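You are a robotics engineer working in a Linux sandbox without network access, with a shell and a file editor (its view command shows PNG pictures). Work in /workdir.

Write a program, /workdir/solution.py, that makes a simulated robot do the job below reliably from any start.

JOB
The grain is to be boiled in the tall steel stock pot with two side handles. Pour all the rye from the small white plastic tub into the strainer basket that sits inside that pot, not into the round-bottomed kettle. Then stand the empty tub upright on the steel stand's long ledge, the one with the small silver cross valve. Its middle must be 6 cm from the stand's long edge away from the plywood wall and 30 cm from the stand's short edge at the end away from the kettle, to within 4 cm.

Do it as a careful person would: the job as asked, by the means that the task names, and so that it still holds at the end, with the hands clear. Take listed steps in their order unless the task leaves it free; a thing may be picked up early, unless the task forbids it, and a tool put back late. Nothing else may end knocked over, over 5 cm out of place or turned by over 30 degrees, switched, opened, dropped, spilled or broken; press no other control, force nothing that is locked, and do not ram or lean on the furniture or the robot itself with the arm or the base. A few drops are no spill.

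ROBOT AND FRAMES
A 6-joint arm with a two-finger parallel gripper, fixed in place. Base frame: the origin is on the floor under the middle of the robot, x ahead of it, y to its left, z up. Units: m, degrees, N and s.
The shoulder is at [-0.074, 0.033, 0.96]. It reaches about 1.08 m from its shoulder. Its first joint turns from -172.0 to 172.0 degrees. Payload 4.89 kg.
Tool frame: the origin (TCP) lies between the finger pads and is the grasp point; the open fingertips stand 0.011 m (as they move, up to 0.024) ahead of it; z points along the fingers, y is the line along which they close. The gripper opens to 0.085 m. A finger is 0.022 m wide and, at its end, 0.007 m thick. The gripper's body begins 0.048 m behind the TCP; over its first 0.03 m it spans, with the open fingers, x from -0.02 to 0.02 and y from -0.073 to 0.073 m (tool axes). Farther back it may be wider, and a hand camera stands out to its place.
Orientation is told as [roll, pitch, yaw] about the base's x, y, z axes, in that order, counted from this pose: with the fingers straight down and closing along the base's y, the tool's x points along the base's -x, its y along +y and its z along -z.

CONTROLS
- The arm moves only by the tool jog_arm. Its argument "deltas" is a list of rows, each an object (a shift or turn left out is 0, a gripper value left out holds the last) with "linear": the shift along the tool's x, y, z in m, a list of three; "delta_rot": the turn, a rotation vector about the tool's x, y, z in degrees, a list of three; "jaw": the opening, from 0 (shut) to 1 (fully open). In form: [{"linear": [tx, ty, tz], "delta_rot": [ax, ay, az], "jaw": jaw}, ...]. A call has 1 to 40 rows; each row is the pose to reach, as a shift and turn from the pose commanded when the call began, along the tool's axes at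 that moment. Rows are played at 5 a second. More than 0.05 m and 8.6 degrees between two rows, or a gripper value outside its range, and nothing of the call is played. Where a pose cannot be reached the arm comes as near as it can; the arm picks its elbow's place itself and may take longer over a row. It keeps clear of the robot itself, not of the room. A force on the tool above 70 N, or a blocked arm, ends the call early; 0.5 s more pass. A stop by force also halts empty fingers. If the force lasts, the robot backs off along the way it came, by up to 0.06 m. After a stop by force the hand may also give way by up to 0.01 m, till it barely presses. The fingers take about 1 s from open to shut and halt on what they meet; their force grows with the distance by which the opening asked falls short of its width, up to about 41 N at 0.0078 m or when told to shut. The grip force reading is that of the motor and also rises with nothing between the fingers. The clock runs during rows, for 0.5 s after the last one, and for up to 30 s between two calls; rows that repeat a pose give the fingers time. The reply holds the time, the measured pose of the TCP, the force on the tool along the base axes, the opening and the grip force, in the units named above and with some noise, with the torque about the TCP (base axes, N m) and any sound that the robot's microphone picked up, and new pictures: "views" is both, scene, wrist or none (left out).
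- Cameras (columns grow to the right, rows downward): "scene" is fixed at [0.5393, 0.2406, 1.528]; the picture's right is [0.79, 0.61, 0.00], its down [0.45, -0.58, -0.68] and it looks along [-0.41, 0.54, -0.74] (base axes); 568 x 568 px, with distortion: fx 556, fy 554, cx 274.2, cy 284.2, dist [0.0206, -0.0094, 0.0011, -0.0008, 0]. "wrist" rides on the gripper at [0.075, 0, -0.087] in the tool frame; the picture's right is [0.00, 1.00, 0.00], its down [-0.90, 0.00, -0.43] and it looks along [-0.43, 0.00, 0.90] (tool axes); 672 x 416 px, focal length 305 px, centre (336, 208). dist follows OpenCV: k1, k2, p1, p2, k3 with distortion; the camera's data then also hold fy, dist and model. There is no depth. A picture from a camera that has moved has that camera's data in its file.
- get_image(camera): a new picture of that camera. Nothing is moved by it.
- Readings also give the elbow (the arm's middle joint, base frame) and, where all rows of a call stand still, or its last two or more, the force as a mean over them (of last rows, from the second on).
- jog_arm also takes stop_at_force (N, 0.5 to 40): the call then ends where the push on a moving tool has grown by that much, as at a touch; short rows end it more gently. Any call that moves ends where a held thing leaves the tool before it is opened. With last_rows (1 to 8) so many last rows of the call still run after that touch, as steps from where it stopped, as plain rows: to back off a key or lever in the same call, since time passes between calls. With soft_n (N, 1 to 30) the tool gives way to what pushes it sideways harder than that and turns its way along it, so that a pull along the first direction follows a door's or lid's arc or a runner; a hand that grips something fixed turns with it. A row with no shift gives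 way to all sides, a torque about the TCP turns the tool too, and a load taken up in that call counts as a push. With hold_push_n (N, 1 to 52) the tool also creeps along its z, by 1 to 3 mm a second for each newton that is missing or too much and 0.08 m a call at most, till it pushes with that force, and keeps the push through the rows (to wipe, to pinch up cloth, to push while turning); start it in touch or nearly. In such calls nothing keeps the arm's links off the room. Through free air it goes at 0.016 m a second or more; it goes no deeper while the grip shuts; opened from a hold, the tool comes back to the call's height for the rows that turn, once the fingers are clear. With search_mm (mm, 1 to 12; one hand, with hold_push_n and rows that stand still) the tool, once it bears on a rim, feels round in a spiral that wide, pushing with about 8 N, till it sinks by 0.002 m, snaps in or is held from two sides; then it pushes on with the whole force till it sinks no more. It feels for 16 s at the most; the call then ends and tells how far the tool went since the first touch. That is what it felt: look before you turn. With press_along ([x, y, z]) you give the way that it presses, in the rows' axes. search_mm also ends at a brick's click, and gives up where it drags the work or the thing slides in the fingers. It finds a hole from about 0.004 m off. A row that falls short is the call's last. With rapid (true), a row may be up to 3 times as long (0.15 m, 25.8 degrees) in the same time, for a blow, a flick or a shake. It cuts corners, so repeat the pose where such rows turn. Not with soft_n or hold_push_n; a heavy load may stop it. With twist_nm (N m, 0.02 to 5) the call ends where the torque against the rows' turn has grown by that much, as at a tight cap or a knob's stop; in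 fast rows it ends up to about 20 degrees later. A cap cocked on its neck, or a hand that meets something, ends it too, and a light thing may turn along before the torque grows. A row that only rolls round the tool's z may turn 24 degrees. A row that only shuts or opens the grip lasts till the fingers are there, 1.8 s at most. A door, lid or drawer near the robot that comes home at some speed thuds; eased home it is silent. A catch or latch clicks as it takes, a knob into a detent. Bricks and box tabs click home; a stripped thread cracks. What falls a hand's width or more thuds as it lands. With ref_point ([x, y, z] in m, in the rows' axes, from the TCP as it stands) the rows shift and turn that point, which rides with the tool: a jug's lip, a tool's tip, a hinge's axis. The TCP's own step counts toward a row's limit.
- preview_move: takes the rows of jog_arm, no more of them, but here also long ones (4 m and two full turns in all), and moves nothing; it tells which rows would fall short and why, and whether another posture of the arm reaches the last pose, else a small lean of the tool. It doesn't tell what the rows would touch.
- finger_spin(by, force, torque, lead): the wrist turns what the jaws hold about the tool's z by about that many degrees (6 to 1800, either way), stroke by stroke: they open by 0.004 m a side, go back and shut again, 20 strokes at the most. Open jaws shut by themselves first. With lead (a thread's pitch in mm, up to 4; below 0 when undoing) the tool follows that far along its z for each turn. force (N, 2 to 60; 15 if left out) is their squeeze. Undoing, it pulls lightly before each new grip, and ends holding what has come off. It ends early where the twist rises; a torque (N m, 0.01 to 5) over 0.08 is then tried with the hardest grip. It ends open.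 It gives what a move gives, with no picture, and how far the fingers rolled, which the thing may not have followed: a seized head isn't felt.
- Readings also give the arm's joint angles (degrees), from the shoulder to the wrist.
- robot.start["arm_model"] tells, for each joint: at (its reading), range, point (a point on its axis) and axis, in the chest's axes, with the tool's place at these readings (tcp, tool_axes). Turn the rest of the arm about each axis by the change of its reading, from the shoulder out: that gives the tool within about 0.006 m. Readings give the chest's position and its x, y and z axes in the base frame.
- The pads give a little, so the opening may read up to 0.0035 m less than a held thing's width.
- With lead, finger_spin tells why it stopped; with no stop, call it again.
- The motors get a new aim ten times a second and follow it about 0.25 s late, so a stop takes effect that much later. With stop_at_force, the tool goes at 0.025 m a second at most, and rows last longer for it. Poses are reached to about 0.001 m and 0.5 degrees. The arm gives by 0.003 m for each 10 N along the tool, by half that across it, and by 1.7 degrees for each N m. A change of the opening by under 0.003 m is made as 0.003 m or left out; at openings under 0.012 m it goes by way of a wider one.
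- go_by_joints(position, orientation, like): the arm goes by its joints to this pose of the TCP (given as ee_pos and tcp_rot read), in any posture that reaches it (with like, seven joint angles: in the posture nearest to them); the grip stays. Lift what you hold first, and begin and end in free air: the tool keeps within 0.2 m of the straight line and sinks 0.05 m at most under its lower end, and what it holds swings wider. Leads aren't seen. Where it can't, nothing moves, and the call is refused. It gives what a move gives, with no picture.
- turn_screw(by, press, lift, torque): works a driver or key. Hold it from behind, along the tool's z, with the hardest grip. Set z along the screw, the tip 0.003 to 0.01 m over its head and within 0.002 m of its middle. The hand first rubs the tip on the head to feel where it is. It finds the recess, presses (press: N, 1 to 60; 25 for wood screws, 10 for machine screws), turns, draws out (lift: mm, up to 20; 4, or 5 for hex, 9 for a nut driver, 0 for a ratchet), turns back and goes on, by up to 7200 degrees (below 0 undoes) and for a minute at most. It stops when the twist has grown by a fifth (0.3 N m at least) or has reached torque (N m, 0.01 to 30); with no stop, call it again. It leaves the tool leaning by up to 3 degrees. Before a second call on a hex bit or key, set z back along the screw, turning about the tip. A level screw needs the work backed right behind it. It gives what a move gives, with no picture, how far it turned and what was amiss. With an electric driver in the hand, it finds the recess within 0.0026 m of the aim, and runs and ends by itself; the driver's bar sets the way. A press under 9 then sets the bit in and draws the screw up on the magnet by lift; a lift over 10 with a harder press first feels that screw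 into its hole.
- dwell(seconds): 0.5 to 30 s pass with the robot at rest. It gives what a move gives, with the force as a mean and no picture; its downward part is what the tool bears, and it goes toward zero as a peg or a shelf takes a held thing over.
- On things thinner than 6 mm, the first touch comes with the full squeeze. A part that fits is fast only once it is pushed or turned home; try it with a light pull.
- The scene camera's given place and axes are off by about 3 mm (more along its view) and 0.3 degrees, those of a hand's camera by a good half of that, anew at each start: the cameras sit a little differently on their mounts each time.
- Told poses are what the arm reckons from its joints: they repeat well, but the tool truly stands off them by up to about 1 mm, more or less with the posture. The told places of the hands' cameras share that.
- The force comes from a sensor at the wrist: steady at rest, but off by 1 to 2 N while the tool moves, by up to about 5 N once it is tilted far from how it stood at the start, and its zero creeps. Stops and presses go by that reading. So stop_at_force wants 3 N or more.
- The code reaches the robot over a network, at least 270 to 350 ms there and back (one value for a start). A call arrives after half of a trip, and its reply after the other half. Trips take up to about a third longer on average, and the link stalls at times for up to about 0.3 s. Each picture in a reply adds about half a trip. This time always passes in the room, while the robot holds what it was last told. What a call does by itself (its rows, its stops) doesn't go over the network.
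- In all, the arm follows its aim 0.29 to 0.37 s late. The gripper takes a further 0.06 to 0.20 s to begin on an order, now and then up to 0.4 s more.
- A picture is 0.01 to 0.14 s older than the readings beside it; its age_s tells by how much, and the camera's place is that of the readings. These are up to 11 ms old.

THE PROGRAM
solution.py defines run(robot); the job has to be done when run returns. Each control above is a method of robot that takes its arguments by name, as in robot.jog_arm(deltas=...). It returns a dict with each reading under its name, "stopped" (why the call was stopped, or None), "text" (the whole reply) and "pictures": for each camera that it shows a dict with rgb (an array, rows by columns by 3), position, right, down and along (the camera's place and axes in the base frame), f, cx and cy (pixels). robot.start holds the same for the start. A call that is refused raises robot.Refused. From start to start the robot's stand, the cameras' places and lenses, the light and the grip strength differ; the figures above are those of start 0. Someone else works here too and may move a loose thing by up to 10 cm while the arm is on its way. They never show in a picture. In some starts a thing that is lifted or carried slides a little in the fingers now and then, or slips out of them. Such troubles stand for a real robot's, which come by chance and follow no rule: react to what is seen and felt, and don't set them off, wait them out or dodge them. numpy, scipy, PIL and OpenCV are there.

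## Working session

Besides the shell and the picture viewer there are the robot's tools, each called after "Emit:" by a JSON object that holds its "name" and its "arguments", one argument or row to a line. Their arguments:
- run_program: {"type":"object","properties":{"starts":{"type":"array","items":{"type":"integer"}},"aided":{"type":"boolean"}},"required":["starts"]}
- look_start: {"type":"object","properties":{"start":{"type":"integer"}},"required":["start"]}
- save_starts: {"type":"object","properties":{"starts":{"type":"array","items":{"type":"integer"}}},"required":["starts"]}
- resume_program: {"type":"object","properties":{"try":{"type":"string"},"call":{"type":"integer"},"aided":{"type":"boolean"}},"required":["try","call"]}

Start 0 reads:
clock: 0.0
ee_pos: [0.0548, 0.5458, 1.1369]
tcp_rot: [0.0, 0.0, 0.0]
ft_force: [0.0, 0.0, 0.0]
ft_torque: [0.0, 0.0, 0.0]
finger_gap: 0.0851
finger_force: 0.1
joint angles: [76.3, 5.0, 0.0, 85.6, 90.7, 90.0, 76.4]
elbow: [0.062, 0.0381, 1.3831]
chest position: [-0.0, -0.0, 0.9599]
chest axes: [[1.0, 0.0, 0.0], [0.0, 1.0, 0.0], [0.0, 0.0, 1.0]]
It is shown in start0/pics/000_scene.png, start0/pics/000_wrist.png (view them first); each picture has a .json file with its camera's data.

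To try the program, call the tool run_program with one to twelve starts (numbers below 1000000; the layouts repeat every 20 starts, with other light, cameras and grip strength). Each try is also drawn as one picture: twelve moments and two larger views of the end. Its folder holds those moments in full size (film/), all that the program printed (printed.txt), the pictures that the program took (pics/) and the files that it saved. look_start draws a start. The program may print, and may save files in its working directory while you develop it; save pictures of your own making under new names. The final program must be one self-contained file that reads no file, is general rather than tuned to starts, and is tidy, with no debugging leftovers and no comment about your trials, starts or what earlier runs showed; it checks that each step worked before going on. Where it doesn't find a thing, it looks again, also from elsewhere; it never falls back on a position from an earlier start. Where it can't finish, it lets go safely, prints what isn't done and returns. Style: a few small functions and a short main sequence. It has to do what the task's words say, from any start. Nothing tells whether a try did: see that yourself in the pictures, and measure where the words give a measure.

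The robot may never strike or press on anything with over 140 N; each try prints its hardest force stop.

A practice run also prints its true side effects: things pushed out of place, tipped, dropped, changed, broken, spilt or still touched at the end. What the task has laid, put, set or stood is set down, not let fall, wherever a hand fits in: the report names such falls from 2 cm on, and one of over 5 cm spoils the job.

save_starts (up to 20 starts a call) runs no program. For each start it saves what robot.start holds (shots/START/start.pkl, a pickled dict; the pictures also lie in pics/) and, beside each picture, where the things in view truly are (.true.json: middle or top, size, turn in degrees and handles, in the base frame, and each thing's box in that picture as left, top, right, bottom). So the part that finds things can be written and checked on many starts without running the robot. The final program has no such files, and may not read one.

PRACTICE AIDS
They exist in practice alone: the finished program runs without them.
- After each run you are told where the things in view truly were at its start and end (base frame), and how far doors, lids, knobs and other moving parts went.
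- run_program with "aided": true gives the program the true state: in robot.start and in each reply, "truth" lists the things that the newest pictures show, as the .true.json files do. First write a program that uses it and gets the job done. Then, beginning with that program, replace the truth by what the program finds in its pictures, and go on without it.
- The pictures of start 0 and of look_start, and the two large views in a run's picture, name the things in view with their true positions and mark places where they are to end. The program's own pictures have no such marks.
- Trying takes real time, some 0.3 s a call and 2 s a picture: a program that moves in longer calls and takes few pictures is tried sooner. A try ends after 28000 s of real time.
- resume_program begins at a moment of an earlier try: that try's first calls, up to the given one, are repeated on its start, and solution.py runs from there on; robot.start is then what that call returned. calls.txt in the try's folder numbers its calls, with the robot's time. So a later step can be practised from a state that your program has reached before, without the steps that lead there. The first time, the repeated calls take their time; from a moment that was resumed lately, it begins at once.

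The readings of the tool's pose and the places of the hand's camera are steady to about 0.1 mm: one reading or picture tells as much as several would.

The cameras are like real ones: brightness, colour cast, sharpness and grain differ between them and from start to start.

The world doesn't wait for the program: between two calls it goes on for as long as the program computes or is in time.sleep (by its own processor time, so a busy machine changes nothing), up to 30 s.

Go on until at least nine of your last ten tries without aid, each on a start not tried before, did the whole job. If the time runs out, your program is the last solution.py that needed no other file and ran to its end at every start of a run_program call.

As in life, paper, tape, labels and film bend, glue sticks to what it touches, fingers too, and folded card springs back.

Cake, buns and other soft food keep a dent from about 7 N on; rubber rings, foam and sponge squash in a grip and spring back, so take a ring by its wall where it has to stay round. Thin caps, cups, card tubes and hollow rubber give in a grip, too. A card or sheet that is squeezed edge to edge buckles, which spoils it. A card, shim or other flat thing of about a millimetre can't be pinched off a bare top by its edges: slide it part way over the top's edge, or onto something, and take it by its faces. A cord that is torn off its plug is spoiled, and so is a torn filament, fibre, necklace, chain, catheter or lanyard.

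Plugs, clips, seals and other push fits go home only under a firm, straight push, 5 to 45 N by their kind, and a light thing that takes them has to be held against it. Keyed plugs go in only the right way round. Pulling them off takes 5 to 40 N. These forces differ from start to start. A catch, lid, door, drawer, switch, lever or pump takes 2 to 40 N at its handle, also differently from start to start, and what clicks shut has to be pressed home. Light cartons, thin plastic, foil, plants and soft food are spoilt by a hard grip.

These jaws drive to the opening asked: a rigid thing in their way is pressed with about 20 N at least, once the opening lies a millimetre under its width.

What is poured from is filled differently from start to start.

```bash
cd /workdir; ls -laR . | head -50; cat start0/pics/*.json; nproc; free -g; python3 -c "import cv2, scipy, numpy; print(cv2.__version__, scipy.__version__, numpy.__version__)"; pip list 2>/dev/null
```

```text
.:
total 16
drwxr-xr-x  4 agent agent 4096 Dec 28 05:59 .
drwxr-xr-x 22 root  root  4096 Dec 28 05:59 ..
drwxr-xr-x  2 agent agent 4096 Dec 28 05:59 pics
drwxr-xr-x  3 agent agent 4096 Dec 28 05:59 start0

./pics:
total 8
drwxr-xr-x 2 agent agent 4096 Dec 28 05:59 .
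drwxr-xr-x 4 agent agent 4096 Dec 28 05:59 ..

./start0:
total 12
drwxr-xr-x 3 agent agent 4096 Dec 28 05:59 .
drwxr-xr-x 4 agent agent 4096 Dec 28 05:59 ..
drwxr-xr-x 2 agent agent 4096 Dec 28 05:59 pics

./start0/pics:
total 996
drwxr-xr-x 2 agent agent   4096 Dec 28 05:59 .
drwxr-xr-x 3 agent agent   4096 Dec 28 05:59 ..
-rw-r--r-- 1 agent agent    274 Jan  1  1970 000_scene.json
-rw-r--r-- 1 agent agent 488645 Jan  1  1970 000_scene.png
-rw-r--r-- 1 agent agent    195 Jan  1  1970 000_wrist.json
-rw-r--r-- 1 agent agent 509273 Jan  1  1970 000_wrist.png
{"position": [0.5393, 0.2406, 1.528], "right": [0.7935, 0.6086, 0.0], "down": [0.448, -0.5841, -0.6769], "along": [-0.4119, 0.5371, -0.7361], "f": 556.0, "cx": 274.2, "cy": 284.2, "fy": 554.0, "dist": [0.0206, -0.0094, 0.0011, -0.0008, 0], "model": "radial", "age_s": 0.056}{"position": [-0.02, 0.5448, 1.2234], "right": [-0.0008, 1.0, -0.0003], "down": [0.9029, 0.0008, 0.4299], "along": [0.4299, 0.0001, -0.9029], "f": 304.6, "cx": 336.0, "cy": 208.0, "age_s": 0.035}2
               total        used        free      shared  buff/cache   available
Mem:               3           0           3           0           0           3
Swap:              0           0           0
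4.12.0 1.16.1 2.3.5
```

View /workdir/start0/pics/000_scene.png

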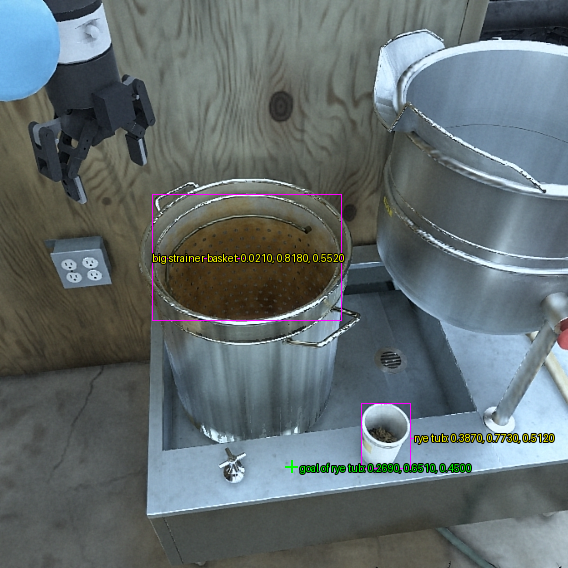

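View /workdir/start0/pics/000_wrist.png

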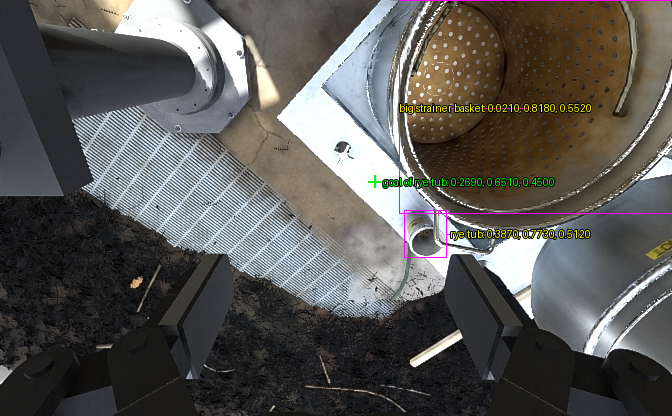

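Emit:
{"name": "save_starts", "arguments": {
  "starts": [0,1,2,3,4,5,6,7,8,9,10,11,12,13,14,15,16,17,18,19]
}}

```text
shots/0: start.pkl, pics/000_scene.true.json, pics/000_wrist.true.json
shots/1: start.pkl, pics/000_scene.true.json, pics/000_wrist.true.json
shots/2: start.pkl, pics/000_scene.true.json, pics/000_wrist.true.json
shots/3: start.pkl, pics/000_scene.true.json, pics/000_wrist.true.json
shots/4: start.pkl, pics/000_scene.true.json, pics/000_wrist.true.json
shots/5: start.pkl, pics/000_scene.true.json, pics/000_wrist.true.json
shots/6: start.pkl, pics/000_scene.true.json, pics/000_wrist.true.json
shots/7: start.pkl, pics/000_scene.true.json, pics/000_wrist.true.json
shots/8: start.pkl, pics/000_scene.true.json, pics/000_wrist.true.json
shots/9: start.pkl, pics/000_scene.true.json, pics/000_wrist.true.json
shots/10: start.pkl, pics/000_scene.true.json, pics/000_wrist.true.json
shots/11: start.pkl, pics/000_scene.true.json, pics/000_wrist.true.json
shots/12: start.pkl, pics/000_scene.true.json, pics/000_wrist.true.json
shots/13: start.pkl, pics/000_scene.true.json, pics/000_wrist.true.json
shots/14: start.pkl, pics/000_scene.true.json, pics/000_wrist.true.json
shots/15: start.pkl, pics/000_scene.true.json, pics/000_wrist.true.json
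shots/16: start.pkl, pics/000_scene.true.json, pics/000_wrist.true.json
shots/17: start.pkl, pics/000_scene.true.json, pics/000_wrist.true.json
shots/18: start.pkl, pics/000_scene.true.json, pics/000_wrist.true.json
shots/19: start.pkl, pics/000_scene.true.json, pics/000_wrist.true.json
```

```bash
cd /workdir; ls shots/0 shots/0/pics; cat shots/0/pics/*.true.json; python3 -c "
import pickle
d=pickle.load(open('shots/0/start.pkl','rb'))
for k,v in d.items():
    if k=='pictures':
        for c,p in v.items(): print(c,{a:(b if a!='rgb' else b.shape) for a,b in p.items()})
    else: print(k,v)
"
python3 -c "
from PIL import Image
import pickle
for cam,(w,h),cols in (('scene',(568,568),3),('wrist',(672,416),3)):
  for part in range(3):
    ids=list(range(20))[part*9:(part+1)*9]
    W=Image.new('RGB',(w*cols,h*((len(ids)+2)//3)))
    for j,i in enumerate(ids):
        d=pickle.load(open(f'shots/{i}/start.pkl','rb'))
        W.paste(Image.fromarray(d['pictures'][cam]['rgb']),((j%cols)*w,(j//cols)*h))
    W.save(f'/tmp/m_{cam}{part}.png')
"
```

```text
shots/0:
pics
start.pkl

shots/0/pics:
000_scene.json
000_scene.png
000_scene.true.json
000_wrist.json
000_wrist.png
000_wrist.true.json
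{"time_s": 0.0, "things": [{"name": "rye tub", "centre": [0.387, 0.773, 0.512], "size": [0.084, 0.082, 0.12], "yaw": -45.0, "tilt": 0, "foot_top_z": [0.452, 0.572], "box": [361, 403, 410, 468]}, {"name": "big strainer basket", "centre": [0.021, 0.818, 0.552], "size": [0.358, 0.353, 0.445], "yaw": -45.0, "tilt": 0, "foot_top_z": [0.33, 0.775], "box": [152, 194, 341, 320]}]}{"time_s": 0.0, "things": [{"name": "rye tub", "centre": [0.387, 0.773, 0.512], "size": [0.084, 0.082, 0.12], "yaw": -45.0, "tilt": 0, "foot_top_z": [0.452, 0.572], "box": [404, 210, 446, 257]}, {"name": "big strainer basket", "centre": [0.021, 0.818, 0.552], "size": [0.358, 0.353, 0.445], "yaw": -45.0, "tilt": 0, "foot_top_z": [0.33, 0.775], "box": [399, 0, 672, 213]}]}stopped None
text clock: 0.0
ee_pos: [0.0548, 0.5458, 1.1369]
tcp_rot: [0.0, 0.0, 0.0]
ft_force: [0.0, 0.0, 0.0]
ft_torque: [0.0, 0.0, 0.0]
finger_gap: 0.0851
finger_force: 0.1
joint angles: [76.3, 5.0, 0.0, 85.6, 90.7, 90.0, 76.4]
elbow: [0.062, 0.0381, 1.3831]
chest position: [-0.0, -0.0, 0.9599]
chest axes: [[1.0, 0.0, 0.0], [0.0, 1.0, 0.0], [0.0, 0.0, 1.0]]
clock 0.0
ee_pos [0.0548, 0.5458, 1.1369]
tcp_rot [0.0, 0.0, 0.0]
ft_force [0.0, 0.0, 0.0]
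ft_torque [0.0, 0.0, 0.0]
finger_gap 0.0851
finger_force 0.1
joint angles [76.3, 5.0, 0.0, 85.6, 90.7, 90.0, 76.4]
elbow [0.062, 0.0381, 1.3831]
chest position [-0.0, -0.0, 0.9599]
chest axes [[1.0, 0.0, 0.0], [0.0, 1.0, 0.0], [0.0, 0.0, 1.0]]
scene {'position': array([0.5393, 0.2406, 1.528 ]), 'right': array([0.7935, 0.6086, 0.    ]), 'down': array([ 0.448 , -0.5841, -0.6769]), 'along': array([-0.4119,  0.5371, -0.7361]), 'f': 556.0, 'cx': 274.2, 'cy': 284.2, 'fy': 554.0, 'dist': array([ 0.0206, -0.0094,  0.0011, -0.0008,  0.    ]), 'model': 'radial', 'age_s': 0.056, 'rgb': (568, 568, 3)}
wrist {'position': array([-0.02  ,  0.5448,  1.2234]), 'right': array([-8.e-04,  1.e+00, -3.e-04]), 'down': array([9.029e-01, 8.000e-04, 4.299e-01]), 'along': array([ 4.299e-01,  1.000e-04, -9.029e-01]), 'f': 304.6, 'cx': 336.0, 'cy': 208.0, 'age_s': 0.035, 'rgb': (416, 672, 3)}
arm_model {'at': [76.35, 5.03, 0.0, 85.65, 90.66, 90.02, 76.35], 'range': [[-170.0, 170.0], [-95.0, 112.0], [0.0, 0.0], [2.0, 164.0], [-66.0, 273.0], [-170.0, 170.0], [-175.0, 175.0]], 'point': [[0.06, 0.0, 0.0], [-0.0741, 0.0326, 0.0], [-0.0741, 0.0326, 0.0], [0.062, 0.0379, 0.4234], [0.1545, 0.4188, 0.4187], [0.0311, 0.4487, 0.4187], [0.0547, 0.5459, 0.3187]], 'axis': [[0.0, 0.0, 1.0], [-0.9717, 0.236, 0.0], [0.0, 0.0, 0.0], [-0.9717, 0.236, 0.0], [0.9717, -0.236, 0.0], [-0.236, -0.9717, 0.0003], [0.0002, -0.0003, -1.0]], 'slides': [False, False, False, False, False, False, False], 'tcp': [0.0548, 0.5458, 0.1767], 'tool_axes': [[-1.0, 0.0001, -0.0002], [0.0001, 1.0, -0.0003], [0.0002, -0.0003, -1.0]]}
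```

View /tmp/m_scene0.png

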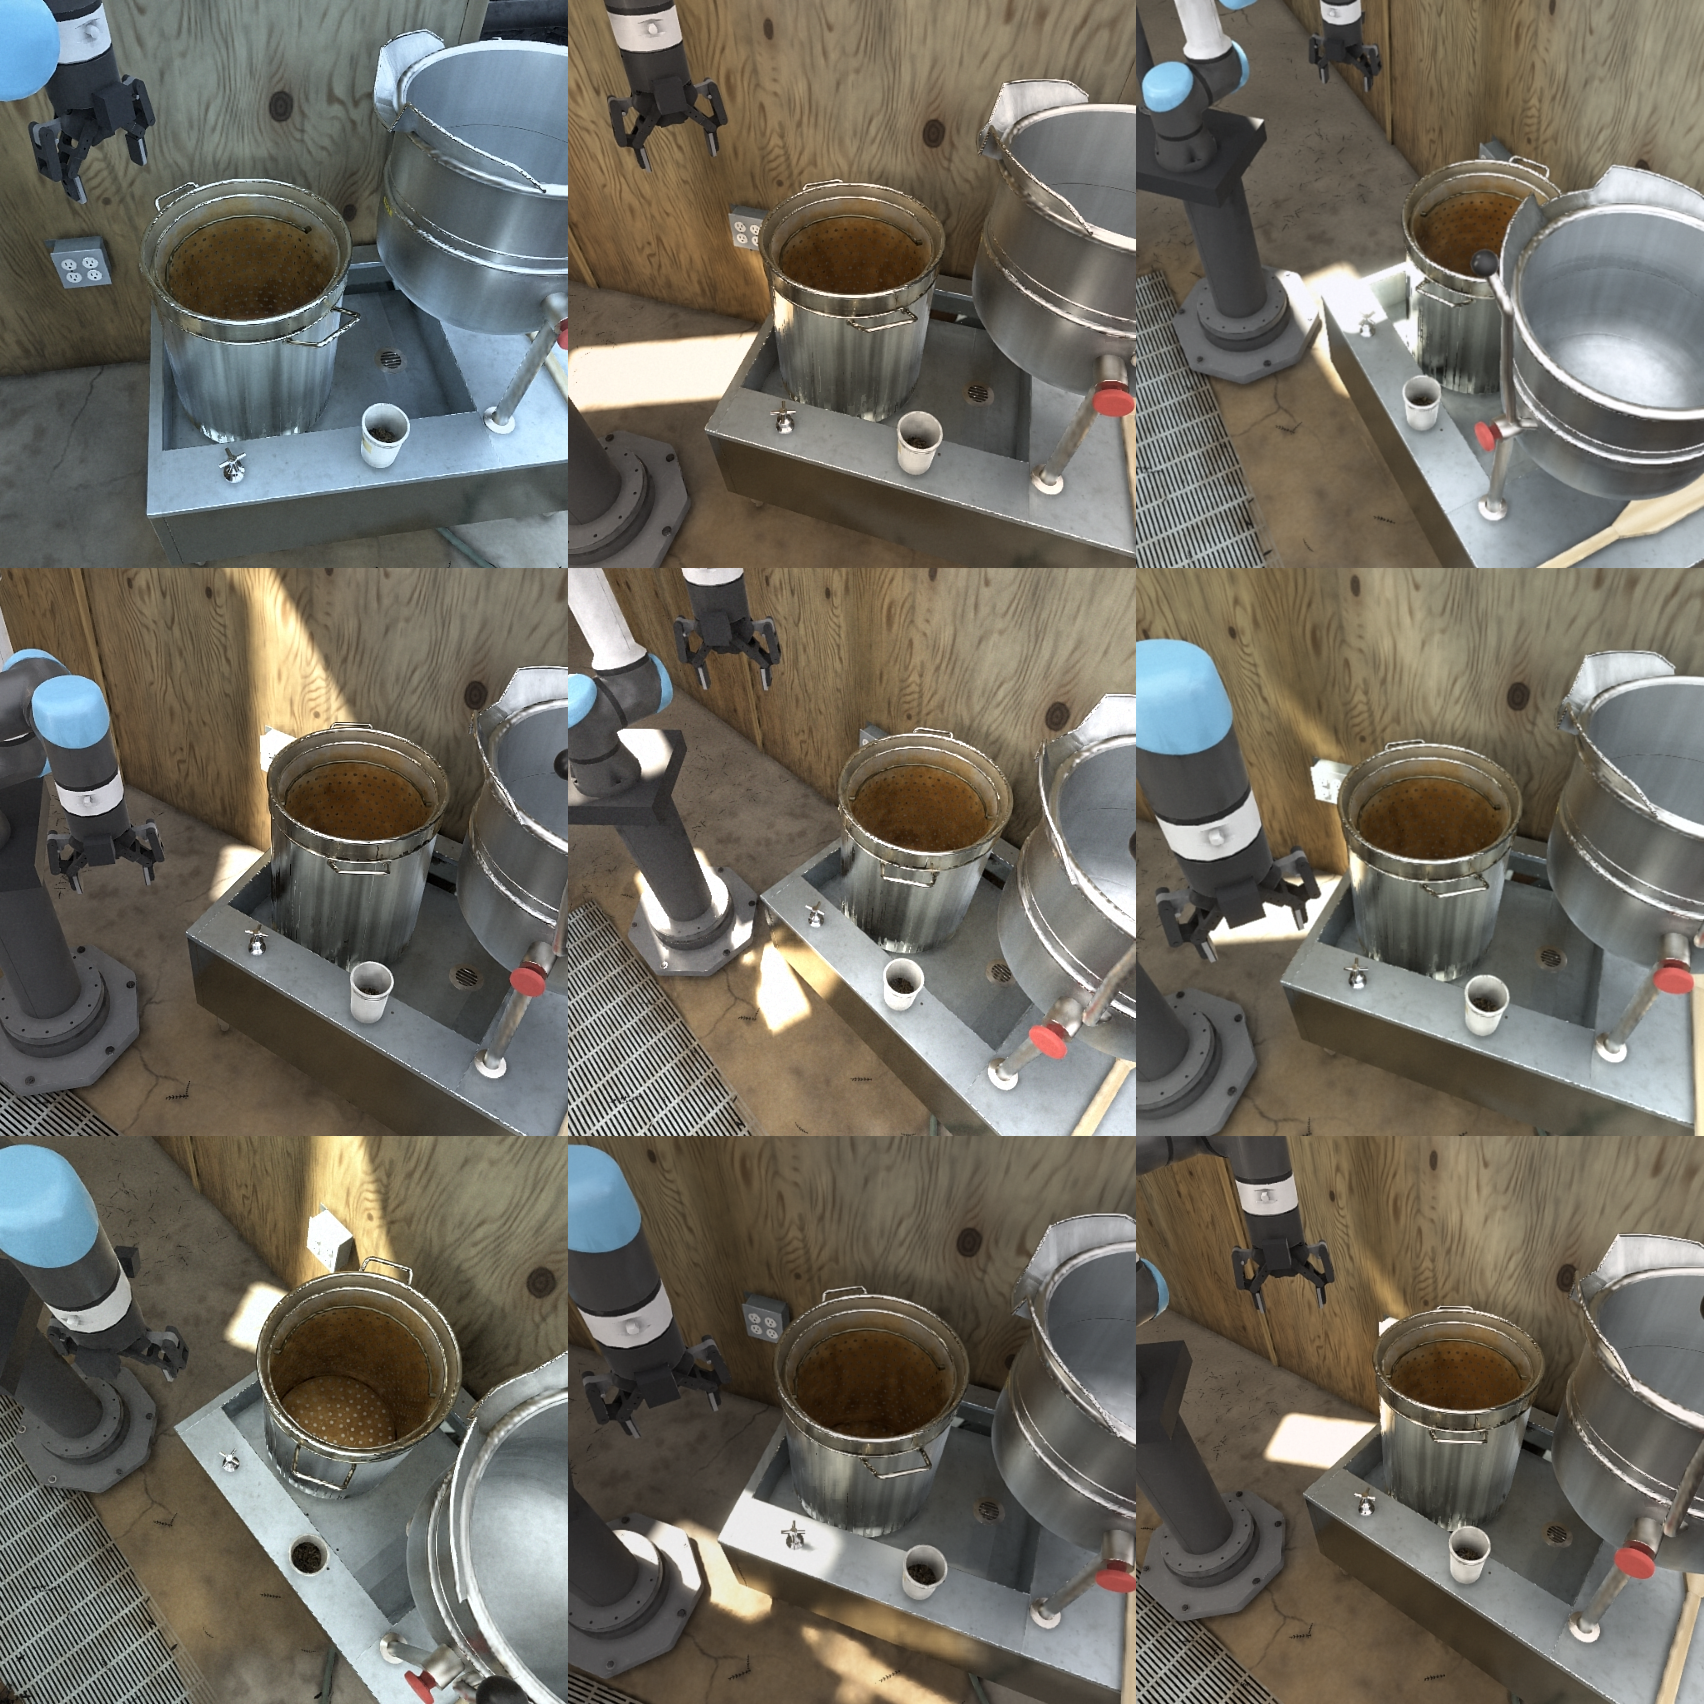

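View /tmp/m_wrist0.png

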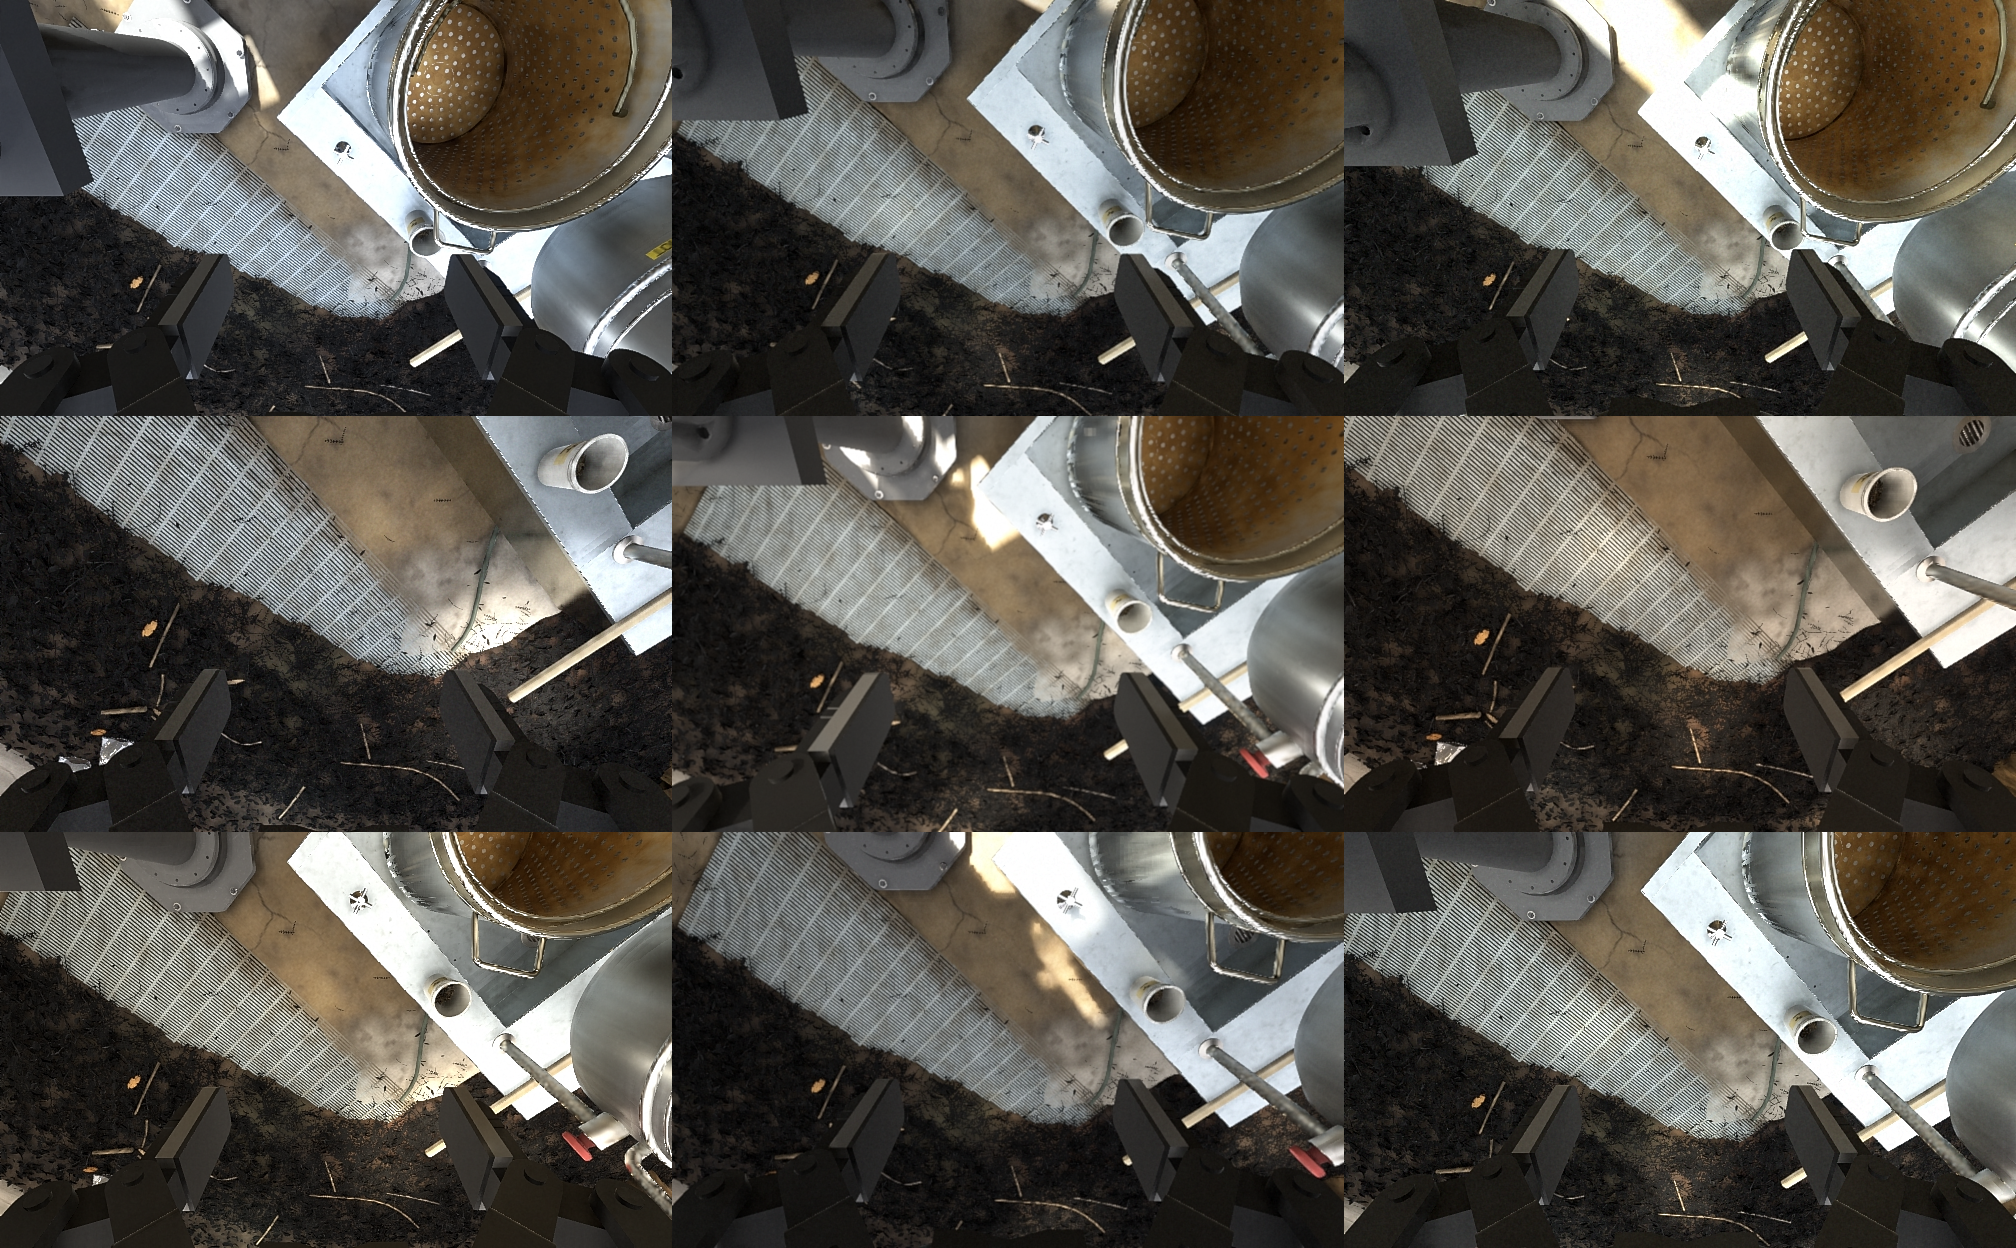

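View /tmp/m_scene1.png

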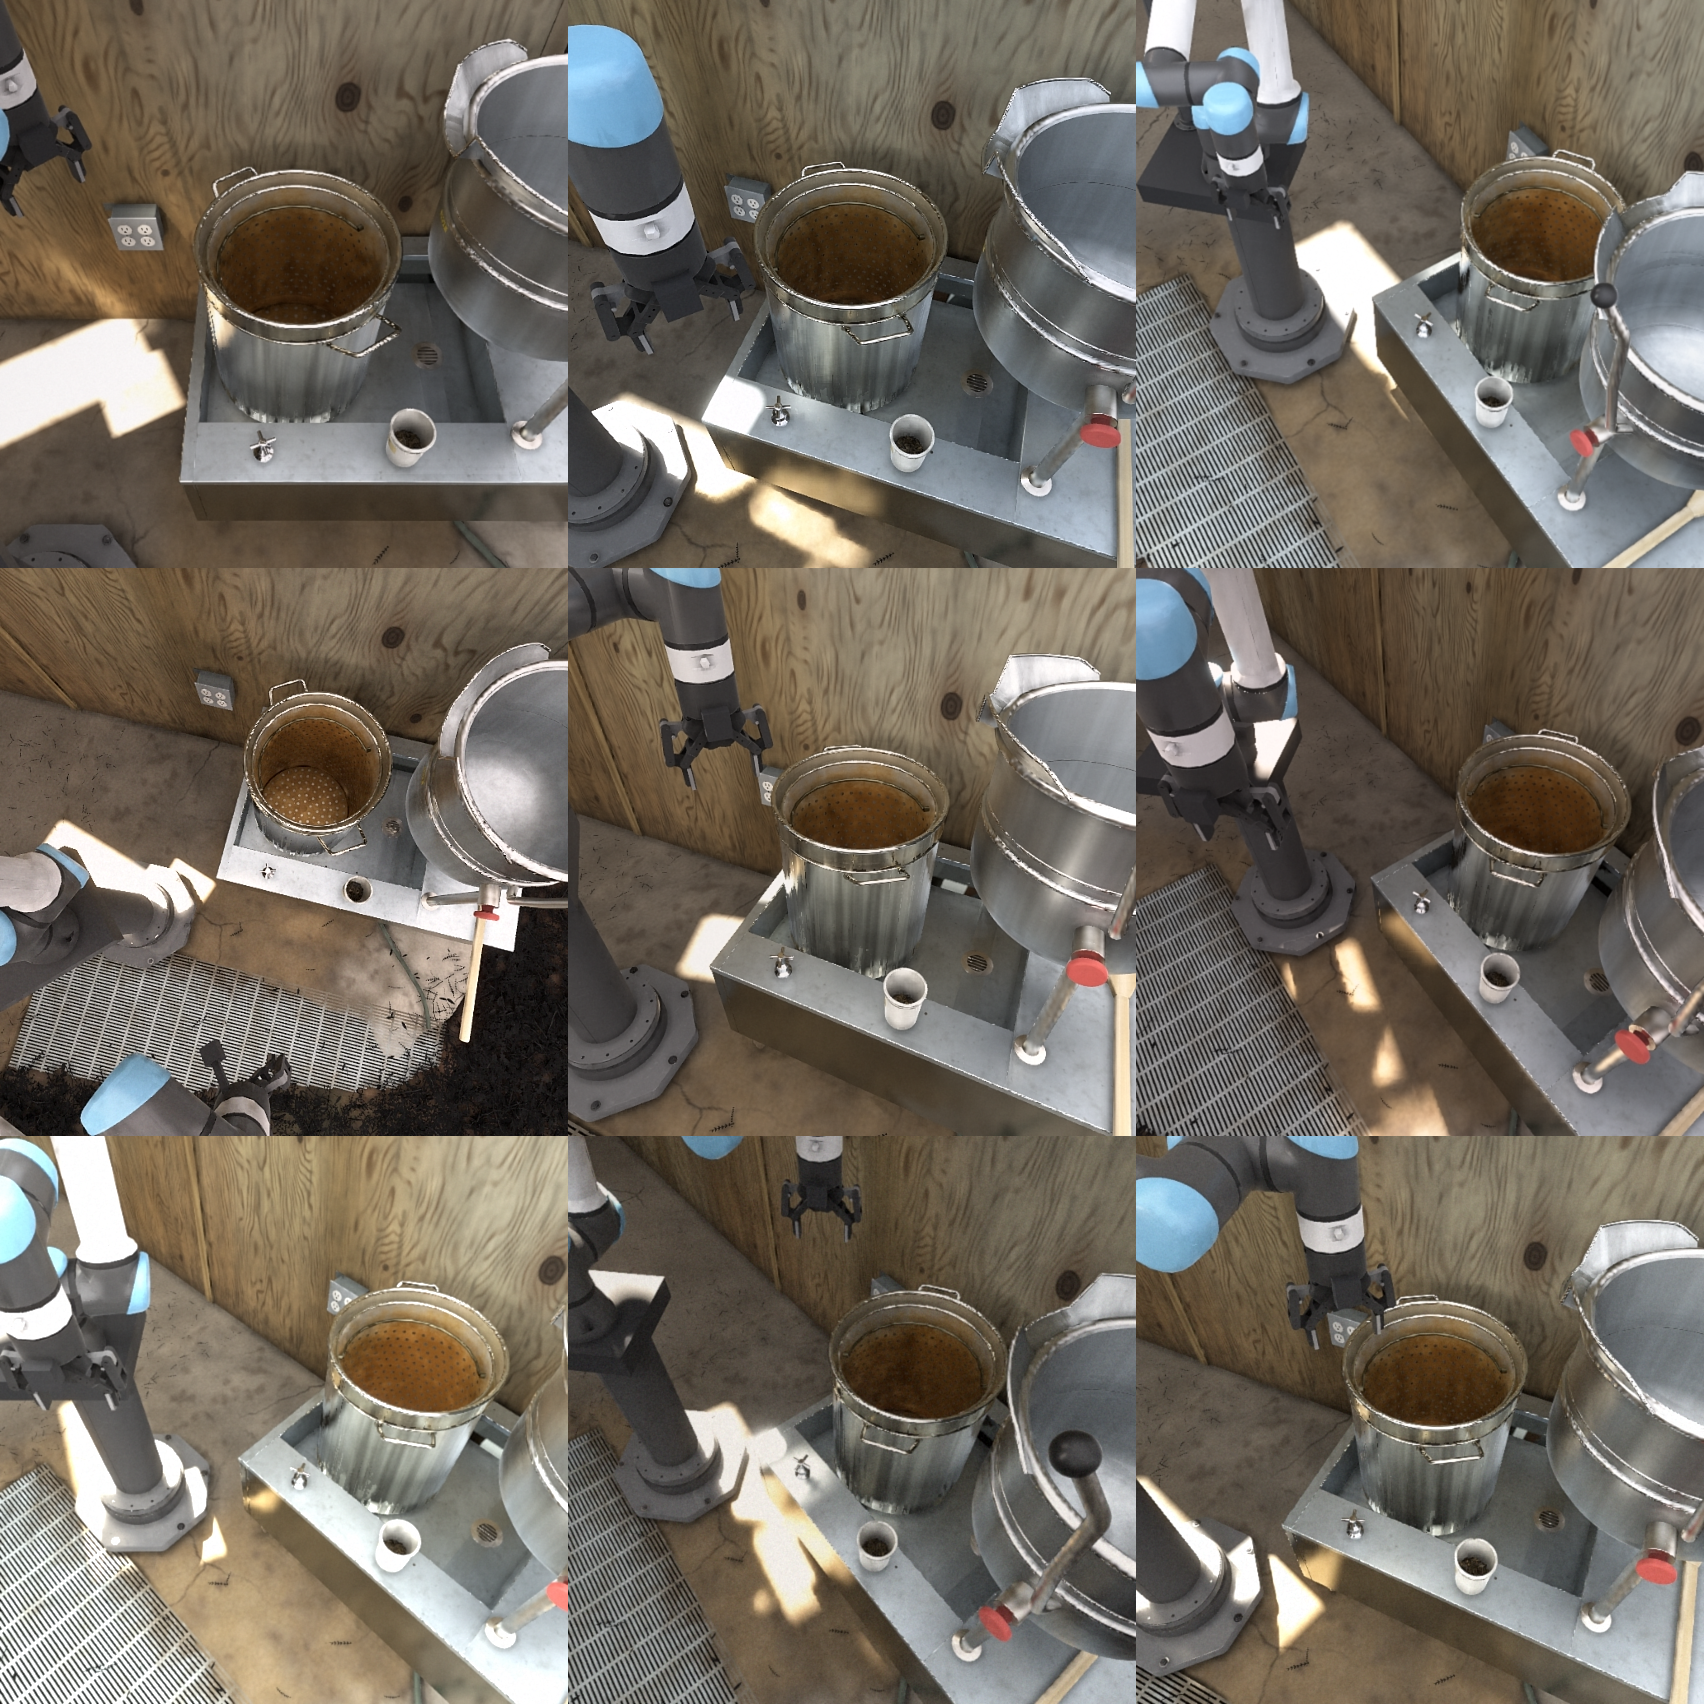

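```bash
cd /workdir; python3 -c "
import pickle,json,numpy as np
np.set_printoptions(precision=3,suppress=True,linewidth=200)
for i in range(20):
    d=pickle.load(open(f'shots/{i}/start.pkl','rb'))
    t=json.load(open(f'shots/{i}/pics/000_scene.true.json'))['things']
    s=d['pictures']['scene']
    print(i,'ee',d['ee_pos'],d['tcp_rot'],'chest',d['chest position'][2],'cam',s['position'],s['f'],s['rgb'].shape, d['pictures']['wrist']['f'],d['joint angles'])
    for x in t: print('    ',x['name'],x['centre'],x['size'],x['yaw'],x['foot_top_z'])
"
```

```text
0 ee [0.0548, 0.5458, 1.1369] [0.0, 0.0, 0.0] chest 0.9599 cam [0.539 0.241 1.528] 556.0 (568, 568, 3) 304.6 [76.3, 5.0, 0.0, 85.6, 90.7, 90.0, 76.4]
     rye tub [0.387, 0.773, 0.512] [0.084, 0.082, 0.12] -45.0 [0.452, 0.572]
     big strainer basket [0.021, 0.818, 0.552] [0.358, 0.353, 0.445] -45.0 [0.33, 0.775]
1 ee [0.1683, 0.4212, 1.1134] [0.0, 0.0, 0.0] chest 0.9601 cam [0.845 0.321 1.469] 495.7 (568, 568, 3) 304.6 [57.6, -10.5, 0.0, 103.8, 93.2, 90.0, 57.6]
     rye tub [0.457, 0.702, 0.512] [0.084, 0.082, 0.12] -45.0 [0.452, 0.572]
     big strainer basket [0.091, 0.747, 0.552] [0.358, 0.353, 0.445] -45.0 [0.33, 0.775]
2 ee [0.0995, 0.4691, 1.1437] [0.0, 0.0, 0.0] chest 0.9601 cam [1.343 1.004 2.105] 782.0 (568, 568, 3) 304.6 [68.7, -5.5, 0.0, 95.1, 89.6, 90.0, 68.6]
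     rye tub [0.422, 0.738, 0.512] [0.084, 0.082, 0.12] -45.0 [0.452, 0.572]
     big strainer basket [0.056, 0.783, 0.552] [0.358, 0.353, 0.445] -45.0 [0.33, 0.775]
3 ee [0.4843, 0.3245, 1.0679] [0.0, 0.0, 0.0] chest 0.9601 cam [1.141 0.437 1.752] 674.8 (568, 568, 3) 304.6 [22.8, 4.3, 0.0, 96.5, 100.8, 90.0, 22.8]
     rye tub [0.386, 0.773, 0.512] [0.084, 0.082, 0.12] -45.0 [0.452, 0.572]
     big strainer basket [0.02, 0.818, 0.552] [0.358, 0.353, 0.445] -45.0 [0.33, 0.775]
4 ee [0.2276, 0.3961, 1.1547] [0.2, -0.1, 0.1] chest 0.96 cam [0.876 0.576 1.549] 458.6 (568, 568, 3) 304.6 [48.9, -11.4, 0.0, 98.5, 87.3, 89.9, 48.8]
     rye tub [0.457, 0.702, 0.512] [0.084, 0.082, 0.12] -45.0 [0.452, 0.572]
     big strainer basket [0.091, 0.747, 0.552] [0.358, 0.353, 0.445] -45.0 [0.33, 0.775]
5 ee [0.4681, 0.3614, 1.0768] [0.0, 0.0, 0.0] chest 0.9601 cam [0.819 0.379 1.52 ] 509.4 (568, 568, 3) 304.6 [27.3, 5.6, 0.0, 93.8, 99.5, 90.0, 27.3]
     rye tub [0.422, 0.738, 0.512] [0.084, 0.082, 0.12] -45.0 [0.452, 0.572]
     big strainer basket [0.056, 0.783, 0.552] [0.358, 0.353, 0.445] -45.0 [0.33, 0.775]
6 ee [0.2435, 0.5051, 1.151] [0.0, 0.0, 0.1] chest 0.9602 cam [0.497 0.712 1.737] 521.2 (568, 568, 3) 304.6 [55.6, 3.8, 0.0, 84.8, 88.7, 90.0, 55.6]
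     rye tub [0.386, 0.773, 0.512] [0.084, 0.082, 0.12] -45.0 [0.452, 0.572]
     big strainer basket [0.02, 0.818, 0.552] [0.358, 0.353, 0.445] -45.0 [0.33, 0.775]Traceback (most recent call last):
  File "<string>", line 9, in <module>
    for x in t: print('    ',x['name'],x['centre'],x['size'],x['yaw'],x['foot_top_z'])
                                       ~^^^^^^^^^^
KeyError: 'centre'
```

```bash
cd /workdir; python3 -c "
import pickle,json,numpy as np
np.set_printoptions(precision=3,suppress=True,linewidth=200)
for i in range(6,20):
    d=pickle.load(open(f'shots/{i}/start.pkl','rb'))
    t=json.load(open(f'shots/{i}/pics/000_scene.true.json'))['things']
    s=d['pictures']['scene']
    print(i,'ee',d['ee_pos'],d['tcp_rot'],'chest',d['chest position'][2],'cam',s['position'],s['f'],s['rgb'].shape, d['joint angles'])
    for x in t: print('    ',x['name'],x.get('centre',x),x.get('yaw'))
"
```

```text
6 ee [0.2435, 0.5051, 1.151] [0.0, 0.0, 0.1] chest 0.9602 cam [0.497 0.712 1.737] 521.2 (568, 568, 3) [55.6, 3.8, 0.0, 84.8, 88.7, 90.0, 55.6]
     rye tub [0.386, 0.773, 0.512] -45.0
     big strainer basket [0.02, 0.818, 0.552] -45.0
     kettle stand ledge {'name': 'kettle stand ledge', 'top': [0.386, 0.773, 0.452], 'size': [0.12, 0.4], 'yaw': -45.0} -45.0
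7 ee [0.3098, 0.361, 1.1143] [0.1, 0.0, 0.0] chest 0.9601 cam [0.714 0.389 1.609] 522.1 (568, 568, 3) [37.5, -9.9, 0.0, 103.2, 93.3, 89.9, 37.5]
     rye tub [0.457, 0.702, 0.512] -45.0
     big strainer basket [0.091, 0.747, 0.552] -45.0
8 ee [0.2216, 0.4458, 1.0736] [0.0, 0.0, 0.0] chest 0.96 cam [0.904 0.529 1.464] 457.9 (568, 568, 3) [53.6, -4.2, 0.0, 104.2, 100.0, 90.0, 53.6]
     rye tub [0.422, 0.738, 0.512] -45.0
     big strainer basket [0.056, 0.783, 0.552] -45.0
9 ee [-0.097, 0.4485, 1.1106] [-0.1, 0.1, 0.0] chest 0.9599 cam [0.496 0.28  1.634] 563.9 (568, 568, 3) [92.9, -4.7, 0.0, 99.2, 94.5, 89.9, 92.8]
     rye tub [0.387, 0.773, 0.512] -45.0
     big strainer basket [0.021, 0.818, 0.552] -45.0
10 ee [0.4193, 0.3856, 1.1271] [0.0, 0.0, 0.0] chest 0.9601 cam [0.768 0.389 1.584] 522.6 (568, 568, 3) [32.3, 2.4, 0.0, 89.8, 92.2, 90.0, 32.3]
     rye tub [0.457, 0.702, 0.512] -45.0
     big strainer basket [0.091, 0.747, 0.552] -45.0
11 ee [0.4245, 0.2344, 1.0823] [0.0, -0.1, 0.1] chest 0.96 cam [1.318 0.741 2.218] 782.0 (568, 568, 3) [14.8, -10.4, 0.0, 108.3, 98.0, 90.0, 14.7]
     rye tub [0.422, 0.738, 0.512] -45.0
     big strainer basket [0.056, 0.783, 0.552] -45.0
12 ee [0.5122, 0.3323, 1.11] [0.1, -0.1, 0.1] chest 0.96 cam [0.312 0.498 1.773] 377.8 (568, 568, 3) [22.4, 7.3, 0.0, 87.1, 94.5, 89.9, 22.4]
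     rye tub [0.386, 0.773, 0.512] -45.0
     big strainer basket [0.02, 0.818, 0.552] -45.0
     kettle stand ledge {'name': 'kettle stand ledge', 'top': [0.386, 0.773, 0.452], 'size': [0.12, 0.4], 'yaw': -45.0} -45.0
13 ee [0.2982, 0.4402, 1.0556] [0.0, 0.0, 0.0] chest 0.96 cam [0.911 0.387 1.443] 476.4 (568, 568, 3) [46.1, 0.0, 0.0, 102.8, 102.9, 90.0, 46.0]
     rye tub [0.457, 0.702, 0.512] -45.0
     big strainer basket [0.091, 0.747, 0.552] -45.0
14 ee [0.5405, 0.3256, 1.1286] [0.0, 0.0, 0.0] chest 0.9599 cam [0.882 0.609 1.599] 471.2 (568, 568, 3) [20.8, 9.8, 0.0, 81.4, 91.2, 90.0, 20.8]
     rye tub [0.422, 0.738, 0.512] -45.0
     big strainer basket [0.056, 0.783, 0.552] -45.0
15 ee [0.4398, 0.1889, 1.0816] [0.0, 0.0, 0.0] chest 0.96 cam [0.876 0.458 1.627] 505.5 (568, 568, 3) [8.0, -11.7, 0.0, 109.4, 97.8, 90.0, 8.0]
     rye tub [0.422, 0.738, 0.512] -45.0
     big strainer basket [0.056, 0.783, 0.552] -45.0
     kettle stand ledge {'name': 'kettle stand ledge', 'top': [0.422, 0.738, 0.452], 'size': [0.12, 0.4], 'yaw': -45.0} -45.0
16 ee [0.009, 0.5665, 1.0471] [0.0, 0.0, -0.1] chest 0.9599 cam [0.814 0.704 1.586] 473.0 (568, 568, 3) [81.5, 9.7, 0.0, 93.6, 103.2, 90.0, 81.6]
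     rye tub [0.422, 0.738, 0.512] -45.0
     big strainer basket [0.056, 0.783, 0.552] -45.0
     basket bail [-0.045, 0.801, 0.733] None
17 ee [0.2284, 0.5638, 1.0767] [0.0, 0.0, -0.1] chest 0.96 cam [0.78  0.462 1.551] 493.0 (568, 568, 3) [60.2, 11.6, 0.0, 86.8, 98.4, 90.0, 60.2]
     rye tub [0.422, 0.738, 0.512] -45.0
     big strainer basket [0.056, 0.783, 0.552] -45.0
18 ee [0.4025, 0.2732, 1.1367] [0.1, 0.0, -0.2] chest 0.9602 cam [0.779 0.31  1.584] 545.9 (568, 568, 3) [20.7, -10.2, 0.0, 100.2, 90.0, 89.9, 21.0]
     rye tub [0.422, 0.738, 0.512] -45.0
     big strainer basket [0.056, 0.783, 0.552] -45.0
19 ee [0.5355, 0.3201, 1.1347] [0.0, 0.0, 0.0] chest 0.96 cam [0.84  0.42  1.595] 514.2 (568, 568, 3) [20.4, 8.8, 0.0, 81.7, 90.5, 90.0, 20.5]
     rye tub [0.422, 0.738, 0.512] -45.0
     big strainer basket [0.056, 0.783, 0.552] -45.0
```

Emit:
{"name": "look_start", "arguments": {
  "start": 12
}}

```text
clock: 0.0
ee_pos: [0.5122, 0.3323, 1.11]
tcp_rot: [0.1, -0.1, 0.1]
ft_force: [0.0, 0.0, 0.0]
ft_torque: [0.0, 0.0, 0.0]
finger_gap: 0.0853
finger_force: 0.1
joint angles: [22.4, 7.3, 0.0, 87.1, 94.5, 89.9, 22.4]
elbow: [0.1069, 0.0272, 1.382]
chest position: [-0.0001, 0.0002, 0.96]
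chest axes: [[1.0, 0.0004, 0.0], [-0.0004, 1.0, 0.0], [0.0, 0.0, 1.0]]
pictures: runs/002_start12/pics/000_scene.png, runs/002_start12/pics/000_wrist.png
```

View /workdir/runs/002_start12/pics/000_scene.png

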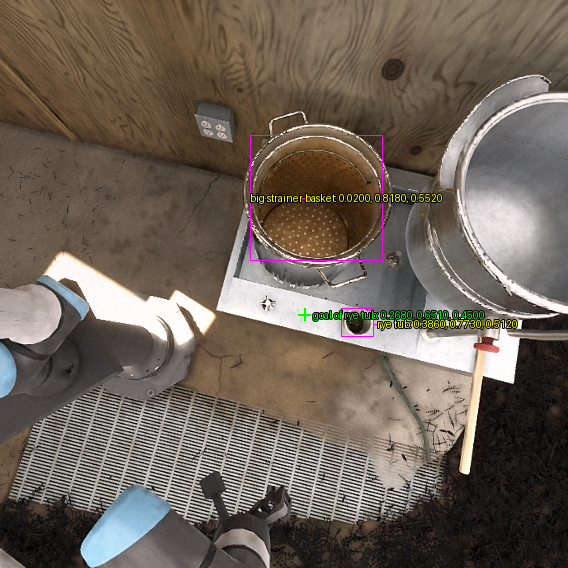

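Emit:
{"name": "save_starts", "arguments": {
  "starts": [20,21,22,23,24,25,26,27,28,29,30,31,32,33,34,35,36,37,38,39]
}}

```text
shots/20: start.pkl, pics/000_scene.true.json, pics/000_wrist.true.json
shots/21: start.pkl, pics/000_scene.true.json, pics/000_wrist.true.json
shots/22: start.pkl, pics/000_scene.true.json, pics/000_wrist.true.json
shots/23: start.pkl, pics/000_scene.true.json, pics/000_wrist.true.json
shots/24: start.pkl, pics/000_scene.true.json, pics/000_wrist.true.json
shots/25: start.pkl, pics/000_scene.true.json, pics/000_wrist.true.json
shots/26: start.pkl, pics/000_scene.true.json, pics/000_wrist.true.json
shots/27: start.pkl, pics/000_scene.true.json, pics/000_wrist.true.json
shots/28: start.pkl, pics/000_scene.true.json, pics/000_wrist.true.json
shots/29: start.pkl, pics/000_scene.true.json, pics/000_wrist.true.json
shots/30: start.pkl, pics/000_scene.true.json, pics/000_wrist.true.json
shots/31: start.pkl, pics/000_scene.true.json, pics/000_wrist.true.json
shots/32: start.pkl, pics/000_scene.true.json, pics/000_wrist.true.json
shots/33: start.pkl, pics/000_scene.true.json, pics/000_wrist.true.json
shots/34: start.pkl, pics/000_scene.true.json, pics/000_wrist.true.json
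shots/35: start.pkl, pics/000_scene.true.json, pics/000_wrist.true.json
shots/36: start.pkl, pics/000_scene.true.json, pics/000_wrist.true.json
shots/37: start.pkl, pics/000_scene.true.json, pics/000_wrist.true.json
shots/38: start.pkl, pics/000_scene.true.json, pics/000_wrist.true.json
shots/39: start.pkl, pics/000_scene.true.json, pics/000_wrist.true.json
```

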